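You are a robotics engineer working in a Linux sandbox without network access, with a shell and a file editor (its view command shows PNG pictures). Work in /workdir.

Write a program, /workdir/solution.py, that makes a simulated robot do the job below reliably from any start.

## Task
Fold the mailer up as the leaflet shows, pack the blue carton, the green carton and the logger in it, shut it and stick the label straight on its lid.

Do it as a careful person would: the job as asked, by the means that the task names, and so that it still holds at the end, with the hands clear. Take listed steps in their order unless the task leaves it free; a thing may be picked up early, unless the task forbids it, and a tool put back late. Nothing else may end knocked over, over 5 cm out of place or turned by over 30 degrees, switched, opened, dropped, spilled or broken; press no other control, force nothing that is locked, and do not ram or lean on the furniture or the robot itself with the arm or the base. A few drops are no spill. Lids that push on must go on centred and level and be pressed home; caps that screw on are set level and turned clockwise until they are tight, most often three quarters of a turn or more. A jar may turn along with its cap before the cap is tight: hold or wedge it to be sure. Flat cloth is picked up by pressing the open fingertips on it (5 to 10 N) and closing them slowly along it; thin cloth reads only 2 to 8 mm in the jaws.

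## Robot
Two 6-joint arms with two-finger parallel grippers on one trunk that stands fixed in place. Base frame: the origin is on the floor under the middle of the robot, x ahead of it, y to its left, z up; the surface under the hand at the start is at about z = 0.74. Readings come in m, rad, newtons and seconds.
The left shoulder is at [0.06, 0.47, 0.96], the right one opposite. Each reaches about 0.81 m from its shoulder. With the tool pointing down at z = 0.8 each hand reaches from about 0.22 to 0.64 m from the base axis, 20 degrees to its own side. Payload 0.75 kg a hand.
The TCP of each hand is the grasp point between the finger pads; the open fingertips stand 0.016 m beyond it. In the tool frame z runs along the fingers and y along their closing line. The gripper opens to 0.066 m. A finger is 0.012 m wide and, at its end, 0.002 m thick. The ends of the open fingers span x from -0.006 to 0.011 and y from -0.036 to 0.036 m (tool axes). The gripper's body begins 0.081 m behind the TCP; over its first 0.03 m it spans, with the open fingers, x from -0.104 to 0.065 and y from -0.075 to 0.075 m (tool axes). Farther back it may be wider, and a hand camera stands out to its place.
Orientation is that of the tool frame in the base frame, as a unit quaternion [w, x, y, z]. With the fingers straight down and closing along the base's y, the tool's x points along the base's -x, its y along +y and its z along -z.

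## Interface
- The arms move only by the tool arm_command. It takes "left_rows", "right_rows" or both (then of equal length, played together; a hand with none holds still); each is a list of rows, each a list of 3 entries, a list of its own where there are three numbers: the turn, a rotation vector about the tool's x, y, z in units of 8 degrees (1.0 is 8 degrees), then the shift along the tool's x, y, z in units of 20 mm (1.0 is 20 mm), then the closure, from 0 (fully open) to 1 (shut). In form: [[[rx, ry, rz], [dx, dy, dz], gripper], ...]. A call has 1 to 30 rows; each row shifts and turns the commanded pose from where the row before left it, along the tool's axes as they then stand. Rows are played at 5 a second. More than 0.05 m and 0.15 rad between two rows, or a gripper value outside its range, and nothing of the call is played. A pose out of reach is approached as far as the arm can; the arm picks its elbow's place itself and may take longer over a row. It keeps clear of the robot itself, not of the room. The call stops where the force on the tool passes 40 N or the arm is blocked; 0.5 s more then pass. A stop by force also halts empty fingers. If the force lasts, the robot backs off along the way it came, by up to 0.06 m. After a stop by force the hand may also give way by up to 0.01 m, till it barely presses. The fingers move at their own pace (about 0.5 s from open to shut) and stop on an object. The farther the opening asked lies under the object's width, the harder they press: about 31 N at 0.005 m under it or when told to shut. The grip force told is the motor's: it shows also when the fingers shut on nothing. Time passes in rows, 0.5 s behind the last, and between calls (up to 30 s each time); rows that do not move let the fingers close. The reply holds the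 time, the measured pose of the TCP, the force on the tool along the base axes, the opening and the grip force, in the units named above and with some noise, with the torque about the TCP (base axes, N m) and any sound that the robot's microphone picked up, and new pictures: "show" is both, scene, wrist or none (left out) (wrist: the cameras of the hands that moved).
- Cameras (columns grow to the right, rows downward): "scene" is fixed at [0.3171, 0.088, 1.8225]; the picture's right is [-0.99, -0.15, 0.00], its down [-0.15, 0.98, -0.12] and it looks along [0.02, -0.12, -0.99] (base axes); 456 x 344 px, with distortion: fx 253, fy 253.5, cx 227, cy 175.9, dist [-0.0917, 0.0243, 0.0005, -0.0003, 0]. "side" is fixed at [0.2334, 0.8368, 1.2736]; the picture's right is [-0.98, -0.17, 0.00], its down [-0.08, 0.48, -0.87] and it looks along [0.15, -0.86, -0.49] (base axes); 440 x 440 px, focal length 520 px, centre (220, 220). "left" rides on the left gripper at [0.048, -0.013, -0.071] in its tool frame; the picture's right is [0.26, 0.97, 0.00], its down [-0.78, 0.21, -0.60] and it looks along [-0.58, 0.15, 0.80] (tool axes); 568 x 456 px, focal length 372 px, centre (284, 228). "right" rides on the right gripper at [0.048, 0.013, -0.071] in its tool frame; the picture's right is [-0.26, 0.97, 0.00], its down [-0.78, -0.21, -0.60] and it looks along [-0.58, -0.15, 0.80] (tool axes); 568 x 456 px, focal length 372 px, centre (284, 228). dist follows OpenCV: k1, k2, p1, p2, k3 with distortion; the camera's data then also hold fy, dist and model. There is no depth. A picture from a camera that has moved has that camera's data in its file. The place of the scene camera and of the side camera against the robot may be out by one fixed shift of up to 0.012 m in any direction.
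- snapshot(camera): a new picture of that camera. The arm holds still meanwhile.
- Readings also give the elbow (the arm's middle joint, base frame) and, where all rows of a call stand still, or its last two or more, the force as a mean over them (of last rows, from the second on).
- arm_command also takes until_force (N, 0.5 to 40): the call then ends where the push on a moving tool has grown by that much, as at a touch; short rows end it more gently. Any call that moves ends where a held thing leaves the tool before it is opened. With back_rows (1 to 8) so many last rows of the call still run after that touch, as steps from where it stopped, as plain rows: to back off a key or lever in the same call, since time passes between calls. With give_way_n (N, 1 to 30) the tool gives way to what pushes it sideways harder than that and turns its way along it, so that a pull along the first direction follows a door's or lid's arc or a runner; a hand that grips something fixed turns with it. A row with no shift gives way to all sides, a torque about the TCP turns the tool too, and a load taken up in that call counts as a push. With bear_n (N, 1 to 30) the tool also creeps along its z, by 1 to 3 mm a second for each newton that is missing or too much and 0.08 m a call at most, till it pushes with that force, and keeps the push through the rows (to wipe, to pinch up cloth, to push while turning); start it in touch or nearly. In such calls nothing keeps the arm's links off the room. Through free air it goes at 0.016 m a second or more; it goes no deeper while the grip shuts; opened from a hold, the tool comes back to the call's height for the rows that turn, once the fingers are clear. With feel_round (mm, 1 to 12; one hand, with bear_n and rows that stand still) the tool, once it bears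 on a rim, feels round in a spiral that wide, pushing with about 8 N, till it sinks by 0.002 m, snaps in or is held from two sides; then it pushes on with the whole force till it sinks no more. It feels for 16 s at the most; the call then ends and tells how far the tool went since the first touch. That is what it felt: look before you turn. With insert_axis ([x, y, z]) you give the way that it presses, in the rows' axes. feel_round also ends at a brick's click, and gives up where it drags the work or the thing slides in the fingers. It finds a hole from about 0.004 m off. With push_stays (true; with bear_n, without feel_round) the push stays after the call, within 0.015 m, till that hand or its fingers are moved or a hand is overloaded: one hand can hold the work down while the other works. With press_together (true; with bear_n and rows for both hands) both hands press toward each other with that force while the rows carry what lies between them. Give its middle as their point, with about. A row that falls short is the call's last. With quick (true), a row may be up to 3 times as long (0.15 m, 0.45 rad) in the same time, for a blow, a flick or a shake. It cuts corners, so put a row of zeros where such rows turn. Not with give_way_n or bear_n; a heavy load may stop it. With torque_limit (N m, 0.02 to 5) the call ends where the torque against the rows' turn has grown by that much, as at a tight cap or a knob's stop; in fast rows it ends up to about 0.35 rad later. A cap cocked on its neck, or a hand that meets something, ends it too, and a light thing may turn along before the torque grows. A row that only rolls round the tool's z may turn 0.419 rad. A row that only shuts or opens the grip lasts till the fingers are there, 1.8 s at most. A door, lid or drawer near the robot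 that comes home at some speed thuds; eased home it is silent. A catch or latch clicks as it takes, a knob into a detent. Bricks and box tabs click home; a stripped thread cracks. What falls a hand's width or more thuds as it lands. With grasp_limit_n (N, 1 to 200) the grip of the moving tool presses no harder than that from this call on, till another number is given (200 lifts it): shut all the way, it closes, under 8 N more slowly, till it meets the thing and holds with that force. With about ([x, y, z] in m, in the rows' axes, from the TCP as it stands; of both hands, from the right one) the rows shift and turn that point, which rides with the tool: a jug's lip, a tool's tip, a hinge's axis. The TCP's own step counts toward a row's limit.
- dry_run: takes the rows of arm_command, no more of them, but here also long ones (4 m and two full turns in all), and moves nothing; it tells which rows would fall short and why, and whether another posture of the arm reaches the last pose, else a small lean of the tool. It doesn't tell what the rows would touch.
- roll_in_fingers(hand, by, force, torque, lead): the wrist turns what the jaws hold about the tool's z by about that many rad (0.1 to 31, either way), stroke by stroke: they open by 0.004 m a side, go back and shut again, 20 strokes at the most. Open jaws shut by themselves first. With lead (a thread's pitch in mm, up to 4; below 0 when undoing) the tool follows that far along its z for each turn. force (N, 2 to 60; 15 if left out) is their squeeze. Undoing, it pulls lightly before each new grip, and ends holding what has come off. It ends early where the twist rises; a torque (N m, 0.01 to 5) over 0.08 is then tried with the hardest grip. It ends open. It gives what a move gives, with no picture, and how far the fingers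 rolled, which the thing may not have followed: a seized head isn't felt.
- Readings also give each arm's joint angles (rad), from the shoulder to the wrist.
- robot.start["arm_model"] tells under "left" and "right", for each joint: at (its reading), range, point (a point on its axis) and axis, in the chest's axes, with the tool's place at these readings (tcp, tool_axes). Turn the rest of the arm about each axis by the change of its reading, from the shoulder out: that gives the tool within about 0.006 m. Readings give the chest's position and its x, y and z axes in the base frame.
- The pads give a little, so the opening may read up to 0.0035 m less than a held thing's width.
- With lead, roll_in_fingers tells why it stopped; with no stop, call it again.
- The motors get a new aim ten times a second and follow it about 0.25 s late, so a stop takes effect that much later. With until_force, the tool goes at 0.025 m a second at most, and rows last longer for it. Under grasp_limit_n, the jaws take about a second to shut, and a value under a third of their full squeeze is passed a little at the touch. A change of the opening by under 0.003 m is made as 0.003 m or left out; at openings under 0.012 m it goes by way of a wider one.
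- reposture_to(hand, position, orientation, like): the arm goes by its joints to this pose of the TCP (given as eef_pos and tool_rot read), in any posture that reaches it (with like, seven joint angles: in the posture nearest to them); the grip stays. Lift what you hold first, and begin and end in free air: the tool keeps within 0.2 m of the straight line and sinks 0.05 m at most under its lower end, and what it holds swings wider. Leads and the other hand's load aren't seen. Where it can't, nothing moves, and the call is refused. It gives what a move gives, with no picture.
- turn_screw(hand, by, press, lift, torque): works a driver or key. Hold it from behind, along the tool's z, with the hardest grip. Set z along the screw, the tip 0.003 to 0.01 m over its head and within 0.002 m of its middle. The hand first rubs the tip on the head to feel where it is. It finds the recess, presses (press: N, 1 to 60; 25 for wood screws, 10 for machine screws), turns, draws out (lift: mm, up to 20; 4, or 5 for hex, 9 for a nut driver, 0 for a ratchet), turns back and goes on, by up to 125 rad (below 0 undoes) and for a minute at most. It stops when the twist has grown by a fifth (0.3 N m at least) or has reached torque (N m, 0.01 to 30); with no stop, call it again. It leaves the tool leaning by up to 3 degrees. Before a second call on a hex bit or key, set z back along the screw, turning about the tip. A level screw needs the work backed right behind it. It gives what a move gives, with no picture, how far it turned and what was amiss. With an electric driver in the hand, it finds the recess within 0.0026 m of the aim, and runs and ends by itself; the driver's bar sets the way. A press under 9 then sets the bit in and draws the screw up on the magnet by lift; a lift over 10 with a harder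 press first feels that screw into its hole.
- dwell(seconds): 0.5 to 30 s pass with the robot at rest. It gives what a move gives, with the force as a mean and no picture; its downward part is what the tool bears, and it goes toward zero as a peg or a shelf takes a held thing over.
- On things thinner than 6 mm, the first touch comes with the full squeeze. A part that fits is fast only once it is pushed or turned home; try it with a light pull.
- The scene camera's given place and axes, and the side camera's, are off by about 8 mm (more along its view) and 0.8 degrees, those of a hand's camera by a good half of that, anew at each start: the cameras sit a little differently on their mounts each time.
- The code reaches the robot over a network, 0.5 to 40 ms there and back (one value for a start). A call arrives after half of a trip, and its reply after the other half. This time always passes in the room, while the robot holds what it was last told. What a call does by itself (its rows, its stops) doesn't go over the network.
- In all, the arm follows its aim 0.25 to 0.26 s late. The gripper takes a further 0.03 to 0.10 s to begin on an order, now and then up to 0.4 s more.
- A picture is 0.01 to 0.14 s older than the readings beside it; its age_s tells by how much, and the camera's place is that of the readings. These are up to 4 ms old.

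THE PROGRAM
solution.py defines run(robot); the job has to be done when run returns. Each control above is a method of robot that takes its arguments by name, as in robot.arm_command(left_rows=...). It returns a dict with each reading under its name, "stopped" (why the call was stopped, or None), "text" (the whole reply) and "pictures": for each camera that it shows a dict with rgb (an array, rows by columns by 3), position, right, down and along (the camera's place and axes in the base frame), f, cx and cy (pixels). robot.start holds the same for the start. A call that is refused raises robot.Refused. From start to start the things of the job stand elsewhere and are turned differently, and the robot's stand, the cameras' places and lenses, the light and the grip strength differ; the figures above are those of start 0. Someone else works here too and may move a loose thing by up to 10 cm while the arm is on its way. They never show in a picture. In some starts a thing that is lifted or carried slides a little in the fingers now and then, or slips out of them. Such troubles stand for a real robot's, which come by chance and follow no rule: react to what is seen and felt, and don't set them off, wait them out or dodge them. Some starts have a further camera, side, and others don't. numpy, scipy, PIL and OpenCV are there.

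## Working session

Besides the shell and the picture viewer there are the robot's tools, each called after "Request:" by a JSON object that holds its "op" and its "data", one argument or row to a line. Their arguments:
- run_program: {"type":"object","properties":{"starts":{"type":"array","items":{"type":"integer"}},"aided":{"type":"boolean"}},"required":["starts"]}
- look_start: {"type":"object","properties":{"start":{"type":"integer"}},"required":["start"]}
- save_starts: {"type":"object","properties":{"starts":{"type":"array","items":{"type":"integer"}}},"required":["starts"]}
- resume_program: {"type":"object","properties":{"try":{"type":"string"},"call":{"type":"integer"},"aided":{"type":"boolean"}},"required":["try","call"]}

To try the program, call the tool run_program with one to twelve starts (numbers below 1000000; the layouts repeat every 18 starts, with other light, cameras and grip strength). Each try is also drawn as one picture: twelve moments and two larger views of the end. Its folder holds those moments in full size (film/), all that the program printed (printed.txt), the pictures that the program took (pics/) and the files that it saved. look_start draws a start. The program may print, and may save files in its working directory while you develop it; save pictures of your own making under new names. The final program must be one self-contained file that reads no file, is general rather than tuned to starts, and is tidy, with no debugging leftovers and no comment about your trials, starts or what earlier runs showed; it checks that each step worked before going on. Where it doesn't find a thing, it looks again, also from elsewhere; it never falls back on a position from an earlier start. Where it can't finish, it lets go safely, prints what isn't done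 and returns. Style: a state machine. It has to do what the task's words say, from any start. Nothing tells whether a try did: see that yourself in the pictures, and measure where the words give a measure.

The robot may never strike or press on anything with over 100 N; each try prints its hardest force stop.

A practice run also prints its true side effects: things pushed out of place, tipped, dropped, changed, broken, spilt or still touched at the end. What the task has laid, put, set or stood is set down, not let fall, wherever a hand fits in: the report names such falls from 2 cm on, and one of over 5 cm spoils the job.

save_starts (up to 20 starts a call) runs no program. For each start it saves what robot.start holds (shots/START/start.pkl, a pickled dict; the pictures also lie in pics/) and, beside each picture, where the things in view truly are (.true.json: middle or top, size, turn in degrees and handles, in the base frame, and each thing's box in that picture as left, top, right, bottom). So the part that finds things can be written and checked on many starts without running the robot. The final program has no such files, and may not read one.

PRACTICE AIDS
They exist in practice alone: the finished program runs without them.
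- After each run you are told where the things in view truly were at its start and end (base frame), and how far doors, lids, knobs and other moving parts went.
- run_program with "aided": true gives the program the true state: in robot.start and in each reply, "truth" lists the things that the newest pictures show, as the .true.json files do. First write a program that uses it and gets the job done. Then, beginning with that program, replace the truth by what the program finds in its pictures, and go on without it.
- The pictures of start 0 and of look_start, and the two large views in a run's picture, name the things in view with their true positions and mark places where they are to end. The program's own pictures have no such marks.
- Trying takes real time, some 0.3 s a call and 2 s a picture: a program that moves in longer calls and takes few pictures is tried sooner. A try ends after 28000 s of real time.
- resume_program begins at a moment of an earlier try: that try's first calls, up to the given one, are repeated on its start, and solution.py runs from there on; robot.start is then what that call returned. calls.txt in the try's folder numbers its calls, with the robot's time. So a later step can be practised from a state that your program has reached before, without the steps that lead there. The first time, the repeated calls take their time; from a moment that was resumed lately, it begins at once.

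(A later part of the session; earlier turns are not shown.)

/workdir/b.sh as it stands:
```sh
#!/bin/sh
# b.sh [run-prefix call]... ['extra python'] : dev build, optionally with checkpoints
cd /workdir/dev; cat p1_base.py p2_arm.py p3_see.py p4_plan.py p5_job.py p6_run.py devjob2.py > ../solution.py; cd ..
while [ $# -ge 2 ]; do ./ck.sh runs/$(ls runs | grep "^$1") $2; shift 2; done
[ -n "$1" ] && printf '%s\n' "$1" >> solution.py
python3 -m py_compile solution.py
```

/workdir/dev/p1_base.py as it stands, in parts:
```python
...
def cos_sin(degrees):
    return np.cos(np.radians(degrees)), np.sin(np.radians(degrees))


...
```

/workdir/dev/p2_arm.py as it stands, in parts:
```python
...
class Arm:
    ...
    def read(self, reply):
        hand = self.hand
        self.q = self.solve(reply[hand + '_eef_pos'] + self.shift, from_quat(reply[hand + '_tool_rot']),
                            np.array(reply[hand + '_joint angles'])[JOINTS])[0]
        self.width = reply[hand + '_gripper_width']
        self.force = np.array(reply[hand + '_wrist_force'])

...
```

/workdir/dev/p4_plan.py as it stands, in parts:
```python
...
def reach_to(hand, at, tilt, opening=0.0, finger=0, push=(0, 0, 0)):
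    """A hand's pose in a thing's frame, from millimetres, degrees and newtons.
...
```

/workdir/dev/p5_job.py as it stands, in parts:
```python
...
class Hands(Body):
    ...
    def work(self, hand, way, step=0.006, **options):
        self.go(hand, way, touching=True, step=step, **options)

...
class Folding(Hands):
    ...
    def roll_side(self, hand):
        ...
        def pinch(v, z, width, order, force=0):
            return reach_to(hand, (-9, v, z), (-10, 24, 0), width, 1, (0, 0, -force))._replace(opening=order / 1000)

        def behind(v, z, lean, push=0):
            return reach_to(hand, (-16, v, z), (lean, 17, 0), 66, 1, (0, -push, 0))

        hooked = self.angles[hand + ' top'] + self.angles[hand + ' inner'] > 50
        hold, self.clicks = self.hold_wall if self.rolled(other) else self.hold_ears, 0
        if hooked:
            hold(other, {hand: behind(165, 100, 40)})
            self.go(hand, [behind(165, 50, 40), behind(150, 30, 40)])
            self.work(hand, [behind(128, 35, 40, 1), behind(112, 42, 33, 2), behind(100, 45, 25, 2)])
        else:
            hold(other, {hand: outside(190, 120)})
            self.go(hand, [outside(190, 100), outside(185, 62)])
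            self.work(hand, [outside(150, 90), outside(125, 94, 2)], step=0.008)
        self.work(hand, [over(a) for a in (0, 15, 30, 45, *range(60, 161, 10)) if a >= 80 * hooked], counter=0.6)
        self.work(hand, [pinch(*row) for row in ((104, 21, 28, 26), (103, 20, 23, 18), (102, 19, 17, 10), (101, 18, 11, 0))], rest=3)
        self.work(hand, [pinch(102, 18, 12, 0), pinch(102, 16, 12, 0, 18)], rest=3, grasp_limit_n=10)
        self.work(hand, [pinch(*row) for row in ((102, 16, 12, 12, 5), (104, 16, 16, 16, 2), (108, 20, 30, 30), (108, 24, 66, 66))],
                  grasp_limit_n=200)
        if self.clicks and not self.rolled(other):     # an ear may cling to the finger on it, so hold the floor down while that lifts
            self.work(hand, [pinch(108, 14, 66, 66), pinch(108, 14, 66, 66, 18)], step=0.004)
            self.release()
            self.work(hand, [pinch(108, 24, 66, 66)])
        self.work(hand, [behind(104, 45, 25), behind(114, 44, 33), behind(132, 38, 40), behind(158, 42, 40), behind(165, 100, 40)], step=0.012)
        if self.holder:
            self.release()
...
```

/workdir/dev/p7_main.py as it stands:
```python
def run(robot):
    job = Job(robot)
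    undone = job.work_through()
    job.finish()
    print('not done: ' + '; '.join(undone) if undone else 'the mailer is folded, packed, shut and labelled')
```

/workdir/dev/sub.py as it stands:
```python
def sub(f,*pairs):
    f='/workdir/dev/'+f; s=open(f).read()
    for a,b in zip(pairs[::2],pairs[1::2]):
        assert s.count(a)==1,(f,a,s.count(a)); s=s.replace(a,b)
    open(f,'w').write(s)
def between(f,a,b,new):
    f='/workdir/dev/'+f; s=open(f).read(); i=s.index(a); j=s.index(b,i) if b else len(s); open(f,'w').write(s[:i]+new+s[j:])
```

```bash
cd /workdir; grep -v "^{" runs/120_start103/out.txt | head -50 | sed 's/ r\[.*//; s/front=/f/; s/back=/b/' | cut -c1-150
```

```text
  [346] f77 b76 tuck=15(12) Lbe=76 Lfe=81(81) Lo=41 Lt=35(35) Li=63(63) Rbe=79 Rfe=80(79) Ro=45 Ri=16(16) | [455.7  -5.2 -19.6] [-0.2  1.2  0.4] 
349 roll the left inner wall in
      357 r f79 b77 Lfe=81 Lt=35 Li=63 | [ 0.2 -1.2 -0.4] 0 l[-372.7  121.5  250.4][ 0.5 -0.2  0.4] w66
      361 r f80 b76 Lfe=81 Lt=35 Li=63 | [ 0.2 -1.2 -0.4] 0 l[-372.9  121.6  250. ][ 0.4 -0.2  0. ] w66
      365 r f80 b79 Lfe=81 Lt=35 Li=63 | [ 0.2 -1.2 -0.4] 0 l[-372.9  121.7  249.9][ 0.4 -0.1 -0.1] w66
      369 r f83 b84 Lfe=81 Lt=35 Li=63 | [ 0.2 -1.2 -0.4] 0 l[-373.   121.7  249.9][ 0.2 -0.  -0.1] w66
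      373 r f88 b87 Lfe=81 Lt=35 Li=63 | [ 0.2 -1.2 -0.4] 0 l[-373.1  121.8  249.8][ 0.1  0.  -0.2] w66
      377 r f90 b88 Lfe=81 Lt=35 Li=63 | [ 0.2 -1.2 -0.4] 0 l[-373.2  121.9  249.8][ 0.1  0.1 -0.2] w66
  walls [91.1 86.6] [90.3, 87.6, None, 80.6, 107.5, 95.8]
      384 r f88 b87 Lfe=81 Lt=35 Li=63 | [ 0.2 -1.2 -0.4] 0 l[-124.6   89.3  234. ][0.6 0.2 1.5] w66
  walls [88.8 85.2] [87.8, 86.7, None, 80.6, 104.2, 93.1]
      393 l f88 b87 Lbe=84 Lfe=84 Lo=50 Lt=38 Li=65 | [ 0.2 -1.2 -0.4] 0 l[-16.6 100.3  57.6][-0.5 -1.7  0.7] w66
      397 l f88 b87 Lbe=84 Lfe=88 Lo=75 Lt=38 Li=65 | [-0.8 -1.2 -0.4] 0 l[-17.3  80.4  62. ][-1.3 -3.   1.4] w66
      401 l f88 b87 Lbe=84 Lfe=90 Lo=90 Lt=38 Li=65 | [-0.8 -1.2 -0.4] 0 l[-16.1  66.9  60.8][-0.1 -2.2  1.3] w66
      405 l f88 b87 Lbe=84 Lfe=89 Lo=85 Lt=38 Li=65 | [-0.8 -3.2 -0.4] 0 l[-17.8  76.6  50.8][-1.7  0.1 -3.8] w49
      409 l f88 b87 Lbe=84 Lfe=89 Lo=86 Lt=40 Li=70 | [-0.8 -3.2 -0.4] 0 l[-18.8  76.3  44.1][-2.5  1.3 -4.3] w46
      413 l f88 b87 Lbe=84 Lfe=89 Lo=82 Lt=44 Li=77 | [-0.8 -3.2 -0.4] 0 l[-18.1  75.4  37.8][-3.1  1.  -5.2] w49
      417 l f88 b87 Lbe=84 Lfe=88 Lo=81 Lt=47 Li=81 | [-0.8 -3.2 -0.4] 0 l[-16.7  76.1  34.4][-2.9  1.3 -4.1] w47
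      421 l f88 b87 Lbe=84 Lfe=89 Lo=84 Lt=47 Li=88 | [-0.8 -3.2 -0.4] 0 l[-18.1  75.4  28.8][-5.3 -0.5 -5.2] w44
      425 l f88 b87 Lbe=84 Lfe=89 Lo=86 Lt=49 Li=92 | [-0.8 -3.2 -0.4] 0 l[-15.4  75.8  25. ][-3.8 -1.5 -4.6] w40
      429 l f88 b87 Lbe=84 Lfe=89 Lo=87 Lt=54 Li=96 | [-0.8 -3.2 -0.4] 0 l[-13.1  78.6  21.2][-2.8 -0.8 -4.3] w35
      433 l f88 b87 Lbe=84 Lfe=89 Lo=88 Lt=57 Li=101 | [-0.8 -3.2 -0.4] 0 l[-12.8  81.8  17.4][-3.6 -1.4 -4.4] w32
      437 l f88 b87 Lbe=84 Lfe=89 Lo=89 Lt=56 Li=105 | [-0.8 -3.2 -0.4] 0 l[-10.4  85.3  20.1][-1.4 -3.2  0.8] w32
      441 l f88 b87 Lbe=84 Lfe=89 Lo=89 Lt=57 Li=107 | [-0.8 -3.2 -0.4] 0 l[-9.7 85.1 20.9][-0.8 -4.1  2.5] w26
      445 l f88 b87 Lbe=84 Lfe=90 Lo=90 Lt=61 Li=113 | [ 0.2 -3.2 -0.4] 0 l[-7.5 88.9 21.2][ 1.4 -1.7  3.3] w16
      449 l f88 b87 Lbe=84 Lfe=90 Lo=90 Lt=63 Li=117 | [ 0.2 -3.2 -0.4] 0 l[-7.  90.5 22.3][ 1.8 -2.   4.9] w11
      453 l f88 b87 Lbe=84 Lfe=90 Lo=90 Lt=61 Li=118 | [ 0.2 -3.2 -0.4] 1 l[-7.7 90.1 23.1][ 1.2 -4.2  6.2] w10
      457 l f88 b87 Lbe=84 Lfe=90 Lo=90 Lt=61 Li=118 | [ 0.2 -2.2 -0.4] 1 l[-7.7 90.1 23.3][ 1.2 -4.7  6.5] w10
      461 l f88 b87 Lbe=84 Lfe=90 Lo=90 Lt=62 Li=118 | [ 0.2 -2.2 -0.4] 0 l[-9.3 91.1 17.9][-0.4 -3.8  3.1] w11
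      465 l f88 b87 Lbe=84 Lfe=90 Lo=90 Lt=62 Li=118 | [-0.8 -1.2 -0.4] 0 l[-8.7 91.7 18.8][ 0.2 -3.2  4. ] w12
      469 l f88 b87 Lbe=84 Lfe=90 Lo=90 Lt=62 Li=115 | [-0.8 -1.2 -0.4] 0 l[-8.6 91.6 19. ][ 0.3 -3.4  4.6] w16
      473 l f88 b87 Lbe=84 Lfe=89 Lo=89 Lt=58 Li=105 | [-0.8 -1.2 -0.4] 0 l[-7.7 88.7 22.3][ 1.1 -3.4  5.1] w30
      477 l f88 b87 Lbe=87 Lfe=88 Lo=74 Lt=38 Li=70 | [-0.8 -1.2 -0.4] 0 l[-5.1 81.2 20.3][3.9 6.7 2.2] w66
      481 l f88 b87 Lbe=87 Lfe=88 Lo=74 Lt=38 Li=70 | [-0.8 -1.2 -0.4] 1 l[-14.3  78.1  58.7][ 1.7  4.7 -0.6] w66
      485 l f88 b87 Lbe=87 Lfe=87 Lo=65 Lt=38 Li=70 | [-0.8 -1.2 -0.4] 1 l[-14.2  88.1  63.1][1.8 2.5 0.6] w66
      489 l f88 b87 Lbe=87 Lfe=85 Lo=52 Lt=38 Li=70 | [-0.8 -1.2 -0.4] 0 l[-15.  108.1  59.3][ 1.   2.1 -0.5] w66
      493 l f88 b87 Lbe=87 Lfe=85 Lo=51 Lt=38 Li=70 | [-0.8 -1.2 -0.4] 0 l[-14.4 132.8  64.9][1.6 0.8 1.1] w66
      497 l f88 b87 Lbe=87 Lfe=85 Lo=51 Lt=38 Li=70 | [-0.8 -1.2 -0.4] 0 l[-15.2 139.5 123.6][0.8 0.5 1.7] w66
      501 r f88 b78 Lbe=87 Lfe=85 Lo=51 Lt=38 Li=70 | [ 0.2  1.8 -0.4] 0 l[-14.9 139.6 124.4][1.1 0.6 2.6] w66
      505 r f88 b77 Lbe=87 Lfe=85 Lo=51 Lt=38 Li=70 | [ 0.2  1.8 -0.4] 0 l[-14.7 139.7 124.7][1.3 0.7 2.9] w66
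      509 r f88 b77 Lbe=87 Lfe=81 Lo=51 Lt=38 Li=70 | [ 0.2  1.8 -0.4] 0 l[-14.3 139.6 125.3][1.6 0.6 3.5] w66
  [513] f77(88) b77(77) Lbe=77(87) Lo=51(51) Lt=49(38) Li=63(70) Rbe=79(79) Ro=45(43) | [456.2  -2.2 -19.5] [0.3 1.2 0.5] 
could not roll the left inner wall in: it did not work in 1 attempts
undone ['roll the left inner wall in'] calls 515 real 143 s
```

```bash
cd /workdir/dev; cp p5_job.py p5_v8.py; python3 - <<'EOF'
exec(open('sub.py').read())
sub('p5_job.py','''        def behind(v, z, lean, push=0):
''','''        def wring(lean):
            c, s = cos_sin(lean)
            return reach_to(hand, (-9, 95.5 + 39 * s, 55 - 39 * c), (-lean, 24, 0), 5 + 39 * s, 1, (0, 0, -8))._replace(opening=0.0)

        def behind(v, z, lean, push=0):
''','''        self.work(hand, [pinch(102, 18, 12, 0), pinch(102, 16, 12, 0, 18)], rest=3, grasp_limit_n=10)
''','''        if hooked:     # tipping the grip draws the inner wall down
            self.work(hand, [wring(lean) for lean in (10, 14, 18, 22, 26)], turn=0.04, rest=3)
        self.work(hand, [pinch(102, 18, 12, 0), pinch(102, 16, 12, 0, 18)], rest=3, grasp_limit_n=10)
''')
EOF
cd ..; ./b.sh 102_start103 337 "TAIL=1; PEEK=('roll',); FINE=True; TRIES=1; ONLY=('front','back','Lo','Lt','Li','Lfe','Lbe'); UNTIL='lock the left side wall'; ANGLES={'front':76,'back':68,'left back ear':78,'right back ear':79,'right front ear':79,'left outer':43,'right outer':43}"
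```

```text
(no output)
```

Request:
{"op": "resume_program", "data": {
  "try": "102_start103",
  "call": 366,
  "aided": true
}}

```text
start 103: the program ran to its end; ended at 766 s after 142 calls; force stops 1, the hardest at 40 N; side effects: none; picture: runs/121_start103/film.png
truly, at the start (base frame, m): mailer middle [0.385, 0.016, 0.741], turned -56.0 degrees; blue carton middle [0.476, 0.333, 0.763], turned -105.0 degrees; mailer inside top [0.388, 0.018, 0.743], turned -56.0 degrees; green carton middle [0.404, 0.353, 0.758], turned -105.0 degrees; logger middle [0.334, 0.372, 0.757], turned -105.0 degrees; label middle [0.353, -0.304, 0.815], turned -97.0 degrees; mailer front wall middle [0.317, -0.029, 0.741], turned to 0.0 degrees (shut 90.0, open 0.0); sample board middle [0.404, 0.353, 0.744], turned -105.0 degrees; mailer left front ear middle [0.254, 0.068, 0.741], turned to -0.0 degrees (shut 90.0, open 0.0); mailer right front ear middle [0.383, -0.125, 0.741], turned to -0.0 degrees (shut 90.0, open 0.0); mailer left outer wall middle [0.316, 0.119, 0.741], turned to -0.0 degrees (shut 90.0, open 0.0); mailer right outer wall middle [0.453, -0.087, 0.741], turned to -0.0 degrees (shut 90.0, open 0.0); mailer left wall top middle [0.299, 0.144, 0.741], turned to 0.0 degrees (shut 90.0, open 0.0); mailer right wall top middle [0.471, -0.112, 0.741], turned to 0.0 degrees (shut 90.0, open 0.0); mailer back wall middle [0.453, 0.061, 0.741], turned to -0.0 degrees (shut 90.0, open 0.0); mailer left inner wall middle [0.282, 0.169, 0.741], turned to 0.0 degrees (shut 90.0, open 0.0)
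truly, at the end (base frame, m): mailer middle [0.379, 0.069, 0.794], turned -130.0 degrees; blue carton middle [0.476, 0.333, 0.763], turned -105.0 degrees; mailer inside top [0.381, 0.068, 0.79], turned -130.0 degrees; green carton middle [0.404, 0.353, 0.758], turned -105.0 degrees; logger middle [0.334, 0.372, 0.757], turned -105.0 degrees; label middle [0.353, -0.304, 0.815], turned -97.0 degrees; mailer right inner wall middle [0.332, -0.09, 0.811], turned to 15.9 degrees (shut 90.0, open 0.0); mailer right wall top middle [0.322, -0.062, 0.804], turned to 0.6 degrees (shut 90.0, open 0.0); mailer front wall middle [0.387, 0.062, 0.859], turned to 77.0 degrees (shut 90.0, open 0.0); mailer right front ear middle [0.332, -0.019, 0.838], turned to 78.5 degrees (shut 90.0, open 0.0); mailer right outer wall middle [0.32, -0.032, 0.799], turned to 45.4 degrees (shut 90.0, open 0.0); label feeder middle [0.391, -0.309, 0.777], turned -97.0 degrees; mailer left front ear middle [0.456, 0.13, 0.837], turned to 80.8 degrees (shut 90.0, open 0.0); mailer right back ear middle [0.347, -0.031, 0.765], turned to 78.5 degrees (shut 90.0, open 0.0); sample board middle [0.404, 0.353, 0.744], turned -105.0 degrees; mailer left outer wall middle [0.467, 0.142, 0.799], turned to 52.3 degrees (shut 90.0, open 0.0)
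truly, parts that move: mailer front wall turns from 90 (shut) to 0 (open) degrees: 0 at the start, 0 to 91.2 on the way, 77 at the end; mailer left front ear turns from 90 (shut) to 0 (open) degrees: -0 at the start, -0 to 90 on the way, 80.8 at the end; mailer right front ear turns from 90 (shut) to 0 (open) degrees: -0 at the start, -0 to 99.1 on the way, 78.5 at the end; mailer left outer wall turns from 90 (shut) to 0 (open) degrees: -0 at the start, -0 to 90.5 on the way, 52.3 at the end; mailer right outer wall turns from 90 (shut) to 0 (open) degrees: -0 at the start, -0 to 45.4 on the way, 45.4 at the end; mailer left wall top turns from 90 (shut) to 0 (open) degrees: 0 at the start, 0 to 66.3 on the way, 37.2 at the end; mailer right wall top turns from 90 (shut) to 0 (open) degrees: 0 at the start, 0 to 0.7 on the way, 0.6 at the end; mailer back wall turns from 90 (shut) to 0 (open) degrees: -0 at the start, -0 to 87.8 on the way, 86.2 at the end
undone ['roll the left inner wall in'] calls 481 real 140 s
```

```bash
cd /workdir; grep -v "^{" runs/121_start103/out.txt | sed -n '20,42p' | sed 's/ r\[.*//; s/front=/f/; s/back=/b/; s/Lbe=.. Lfe=.. //' | cut -c1-150; tail -3 runs/121_start103/out.txt | cut -c1-150
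```

```text
      425 l f88 b86 Lo=86 Lt=52 Li=92 | [-1.  -3.1 -0.4] 0 l[-14.5  78.4  24.9][-3.   1.1 -4.7] w39
      429 l f88 b86 Lo=87 Lt=54 Li=96 | [-1.  -3.1 -0.4] 0 l[-14.2  79.1  20.6][-3.9 -0.3 -4.9] w35
      433 l f88 b86 Lo=88 Lt=57 Li=101 | [-1.  -3.1 -0.4] 0 l[-13.5  82.5  16.8][-4.3 -0.8 -4.9] w33
      437 l f88 b86 Lo=89 Lt=56 Li=105 | [-1.  -3.1 -0.4] 0 l[-10.4  85.3  20.3][-1.5 -3.3  0.9] w32
      441 l f88 b86 Lo=89 Lt=58 Li=108 | [-1.  -2.1 -0.4] 0 l[-8.9 86.2 20.1][ 0.  -2.9  1.7] w24
      445 l f88 b86 Lo=90 Lt=62 Li=112 | [ 0.  -3.1 -0.4] 0 l[-8.7 89.7 20.3][ 0.3 -1.   2.5] w19
      449 l f88 b86 Lo=90 Lt=64 Li=116 | [ 0.  -2.1 -1.4] 0 l[-8.  91.2 20.6][ 0.9 -1.4  3.2] w11
      453 l f88 b86 Lo=90 Lt=61 Li=118 | [ 0.  -2.1 -0.4] 0 l[-8.5 90.6 21.7][ 0.4 -3.7  4.8] w10
      457 l f88 b86 Lo=90 Lt=61 Li=118 | [ 0.  -2.1 -0.4] 0 l[-8.2 91.1 20.5][ 0.7 -4.1  5.1] w10
      461 l f88 b86 Lo=90 Lt=66 Li=114 | [ 0.  -2.1 -0.4] 0 l[-8. 92. 20.][ 0.9 -4.5  4.9] w12
      465 l f88 b86 Lo=90 Lt=66 Li=114 | [ 0.  -2.1 -0.4] 2 l[-8.2 91.9 25.6][ 0.8 -5.9 10.8] w13
   > 466 stopped in row 2 (left hand): the force on the tool passed its limit at 40 N (the readings are from after the stop); the commanded pose is no
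roll the left inner wall in: a move was stopped
could not roll the left inner wall in: the mailer does not look as it should
undone ['roll the left inner wall in'] calls 481 real 140 s
roll the left inner wall in: a move was stopped
could not roll the left inner wall in: the mailer does not look as it should
undone ['roll the left inner wall in'] calls 481 real 140 s
```

```bash
cd /workdir/dev; cp p5_v8.py p5_job.py; python3 - <<'EOF'
exec(open('sub.py').read())
sub('p5_job.py','''        def behind(v, z, lean, push=0):
''','''        def crest(z, opening, force=0):
            return reach_to(hand, (-16, 98, z), (44, 12, 0), opening, 1, (0, -2, -force))

        def behind(v, z, lean, push=0):
''','''behind(112, 42, 33, 2), behind(100, 45, 25, 2)])
''','''behind(112, 42, 33, 2), behind(100, 45, 33, 2)])
            self.work(hand, [crest(48, 50), crest(52, 24), crest(52, 14)], rest=2)
            self.work(hand, [crest(49, 14, 8), crest(45, 14, 26)], step=0.003, rest=20)
            self.work(hand, [crest(52, 14), crest(48, 50)])
''')
EOF
cd ..; ./b.sh 102_start103 337 "TAIL=1; PEEK=('roll',); FINE=True; TRIES=1; ONLY=('front','back','Lo','Lt','Li','Lfe','Lbe'); UNTIL='lock the left side wall'; ANGLES={'front':76,'back':68,'left back ear':78,'right back ear':79,'right front ear':79,'left outer':43,'right outer':43}"
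```

```text
(no output)
```

Request:
{"op": "resume_program", "data": {
  "try": "102_start103",
  "call": 366,
  "aided": true
}}

```text
start 103: the program ran to its end; ended at 723 s after 62 calls; force stops 0; side effects: none; picture: runs/122_start103/film.png
truly, at the start (base frame, m): mailer middle [0.385, 0.016, 0.741], turned -56.0 degrees; blue carton middle [0.476, 0.333, 0.763], turned -105.0 degrees; mailer inside top [0.388, 0.018, 0.743], turned -56.0 degrees; green carton middle [0.404, 0.353, 0.758], turned -105.0 degrees; logger middle [0.334, 0.372, 0.757], turned -105.0 degrees; label middle [0.353, -0.304, 0.815], turned -97.0 degrees; mailer front wall middle [0.317, -0.029, 0.741], turned to 0.0 degrees (shut 90.0, open 0.0); sample board middle [0.404, 0.353, 0.744], turned -105.0 degrees; mailer left front ear middle [0.254, 0.068, 0.741], turned to -0.0 degrees (shut 90.0, open 0.0); mailer right front ear middle [0.383, -0.125, 0.741], turned to -0.0 degrees (shut 90.0, open 0.0); mailer left outer wall middle [0.316, 0.119, 0.741], turned to -0.0 degrees (shut 90.0, open 0.0); mailer right outer wall middle [0.453, -0.087, 0.741], turned to -0.0 degrees (shut 90.0, open 0.0); mailer left wall top middle [0.299, 0.144, 0.741], turned to 0.0 degrees (shut 90.0, open 0.0); mailer right wall top middle [0.471, -0.112, 0.741], turned to 0.0 degrees (shut 90.0, open 0.0); mailer back wall middle [0.453, 0.061, 0.741], turned to -0.0 degrees (shut 90.0, open 0.0); mailer left inner wall middle [0.282, 0.169, 0.741], turned to 0.0 degrees (shut 90.0, open 0.0)
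truly, at the end (base frame, m): mailer middle [0.457, -0.007, 0.741], turned -110.0 degrees; blue carton middle [0.476, 0.333, 0.763], turned -105.0 degrees; mailer inside top [0.461, -0.008, 0.743], turned -110.0 degrees; green carton middle [0.404, 0.353, 0.758], turned -105.0 degrees; logger middle [0.334, 0.372, 0.757], turned -105.0 degrees; label middle [0.353, -0.304, 0.815], turned -97.0 degrees; mailer right inner wall middle [0.404, -0.151, 0.807], turned to 16.0 degrees (shut 90.0, open 0.0); label feeder middle [0.391, -0.309, 0.777], turned -97.0 degrees; mailer right wall top middle [0.409, -0.136, 0.782], turned to 0.7 degrees (shut 90.0, open 0.0); mailer right front ear middle [0.388, -0.084, 0.773], turned to 78.9 degrees (shut 90.0, open 0.0); mailer right outer wall middle [0.417, -0.115, 0.76], turned to 43.3 degrees (shut 90.0, open 0.0); sample board middle [0.404, 0.353, 0.744], turned -105.0 degrees; mailer right lid wing middle [0.495, -0.132, 0.847], turned to -0.2 degrees (shut 90.0, open 0.0); mailer right back ear middle [0.459, -0.11, 0.772], turned to 79.3 degrees (shut 90.0, open 0.0); mailer left front ear middle [0.455, 0.097, 0.773], turned to 80.6 degrees (shut 90.0, open 0.0); mailer front wall middle [0.4, 0.015, 0.768], turned to 75.7 degrees (shut 90.0, open 0.0)
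truly, parts that move: mailer front wall turns from 90 (shut) to 0 (open) degrees: 0 at the start, 0 to 91.5 on the way, 75.7 at the end; mailer left front ear turns from 90 (shut) to 0 (open) degrees: -0 at the start, -0 to 80.6 on the way, 80.6 at the end; mailer right front ear turns from 90 (shut) to 0 (open) degrees: -0 at the start, -0 to 100.7 on the way, 78.9 at the end; mailer left outer wall turns from 90 (shut) to 0 (open) degrees: -0 at the start, -0 to -0 on the way, -0 at the end; mailer right outer wall turns from 90 (shut) to 0 (open) degrees: -0 at the start, -0 to 43.3 on the way, 43.3 at the end; mailer left wall top turns from 90 (shut) to 0 (open) degrees: 0 at the start, 0 to 35.2 on the way, 35.2 at the end; mailer right wall top turns from 90 (shut) to 0 (open) degrees: 0 at the start, 0 to 0.7 on the way, 0.7 at the end; mailer back wall turns from 90 (shut) to 0 (open) degrees: -0 at the start, -0 to 85 on the way, 76.2 at the end
undone ['roll the left inner wall in'] calls 401 real 57 s
```

```bash
cd /workdir; grep -v "^{" runs/122_start103/out.txt | sed -n '12,44p' | sed 's/ r\[.*//; s/front=/f/; s/back=/b/; s/Lbe=.. Lfe=.. //' | cut -c1-150; tail -3 runs/122_start103/out.txt | cut -c1-150
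```

```text
      391 r f76 b83 Lfe=81 Lt=35 Li=63 | [ 0.2 -1.2 -0.4] 1 l[-125.2   88.7  233. ][ 0.1 -0.4  0.5] w66
  walls [77.3 80.7] [76.4, 82.6, None, 80.6, 102.5, 79.1]
roll the left inner wall in: the front and back walls do not come upright
  [399] f76(76) b76(76) Rbe=79(79) Ro=45(43) | [457.2  -3.2 -20. ] [ 0.3  2.1 -0. ] 
could not roll the left inner wall in: it did not work in 1 attempts
undone ['roll the left inner wall in'] calls 401 real 57 s
  [399] front=76(76) back=76(76) Rbe=79(79) Ro=45(43) | [457.2  -3.2 -20. ] [ 0.3  2.1 -0. ] 
could not roll the left inner wall in: it did not work in 1 attempts
undone ['roll the left inner wall in'] calls 401 real 57 s
```

```bash
cd /workdir; ls dev runs | tail -80; cat final.sh b.sh; diff dev/p5_v8.py dev/p5_job.py
```

```text
076_start57
076_start64
077_start59
078_start59
079_start59
080_start59
081_start59
082_start59
083_start59
084_start59
085_start59
086_start59
087_start57
088_start64
089_start57
090_start64
091_start64
092_start64
093_start57
094_start57
095_start57
096_start66
096_start67
096_start68
096_start69
096_start70
096_start71
096_start73
096_start75
096_start77
096_start80
096_start82
096_start83
097_start68
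098_start68
099_start84
099_start85
099_start86
099_start87
099_start88
099_start89
099_start90
099_start91
099_start92
099_start93
099_start94
099_start95
100_start89
101_start91
102_start100
102_start101
102_start102
102_start103
102_start104
102_start105
102_start106
102_start107
102_start96
102_start97
102_start98
102_start99
104_start96
105_start96
106_start96
107_start96
108_start96
109_start96
110_start103
111_start107
112_start104
113_start96
114_start96
115_start96
116_start96
117_start103
118_start103
119_start103
120_start103
121_start103
122_start103
#!/bin/sh
cd /workdir/dev; cat p1_base.py p2_arm.py p3_see.py p4_plan.py p5_job.py p6_run.py p7_main.py > ../solution.py; cd ..; python3 -m py_compile solution.py; wc -l solution.py
#!/bin/sh
# b.sh [run-prefix call]... ['extra python'] : dev build, optionally with checkpoints
cd /workdir/dev; cat p1_base.py p2_arm.py p3_see.py p4_plan.py p5_job.py p6_run.py devjob2.py > ../solution.py; cd ..
while [ $# -ge 2 ]; do ./ck.sh runs/$(ls runs | grep "^$1") $2; shift 2; done
[ -n "$1" ] && printf '%s\n' "$1" >> solution.py
python3 -m py_compile solution.py
412a413,415
>         def crest(z, opening, force=0):
>             return reach_to(hand, (-16, 98, z), (44, 12, 0), opening, 1, (0, -2, -force))
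> 
421c424,427
<             self.work(hand, [behind(128, 35, 40, 1), behind(112, 42, 33, 2), behind(100, 45, 25, 2)])
---
>             self.work(hand, [behind(128, 35, 40, 1), behind(112, 42, 33, 2), behind(100, 45, 33, 2)])
>             self.work(hand, [crest(48, 50), crest(52, 24), crest(52, 14)], rest=2)
>             self.work(hand, [crest(49, 14, 8), crest(45, 14, 26)], step=0.003, rest=20)
>             self.work(hand, [crest(52, 14), crest(48, 50)])
```

```bash
cd /workdir; wc -l dev/p[1-7]*.py
```

```text
   182 dev/p1_base.py
   124 dev/p1_old.py
   141 dev/p1_v2.py
   259 dev/p2_arm.py
   189 dev/p2_old.py
   256 dev/p3_old.py
   449 dev/p3_see.py
   272 dev/p3_v1.py
   275 dev/p3_v2.py
   448 dev/p3_v3.py
   111 dev/p4_plan.py
   106 dev/p4_v2.py
   102 dev/p4_v3.py
   533 dev/p5_job.py
   453 dev/p5_v1.py
   458 dev/p5_v2.py
   472 dev/p5_v3.py
   486 dev/p5_v4.py
   506 dev/p5_v5.py
   511 dev/p5_v6.py
   514 dev/p5_v7.py
   527 dev/p5_v8.py
   462 dev/p6_run.py
   245 dev/p6_v1.py
   271 dev/p6_v2.py
   267 dev/p6_v3.py
   404 dev/p6_v4.py
   435 dev/p6_v5.py
   434 dev/p6_v6.py
   436 dev/p6_v7.py
     5 dev/p7_main.py
 10333 total
```

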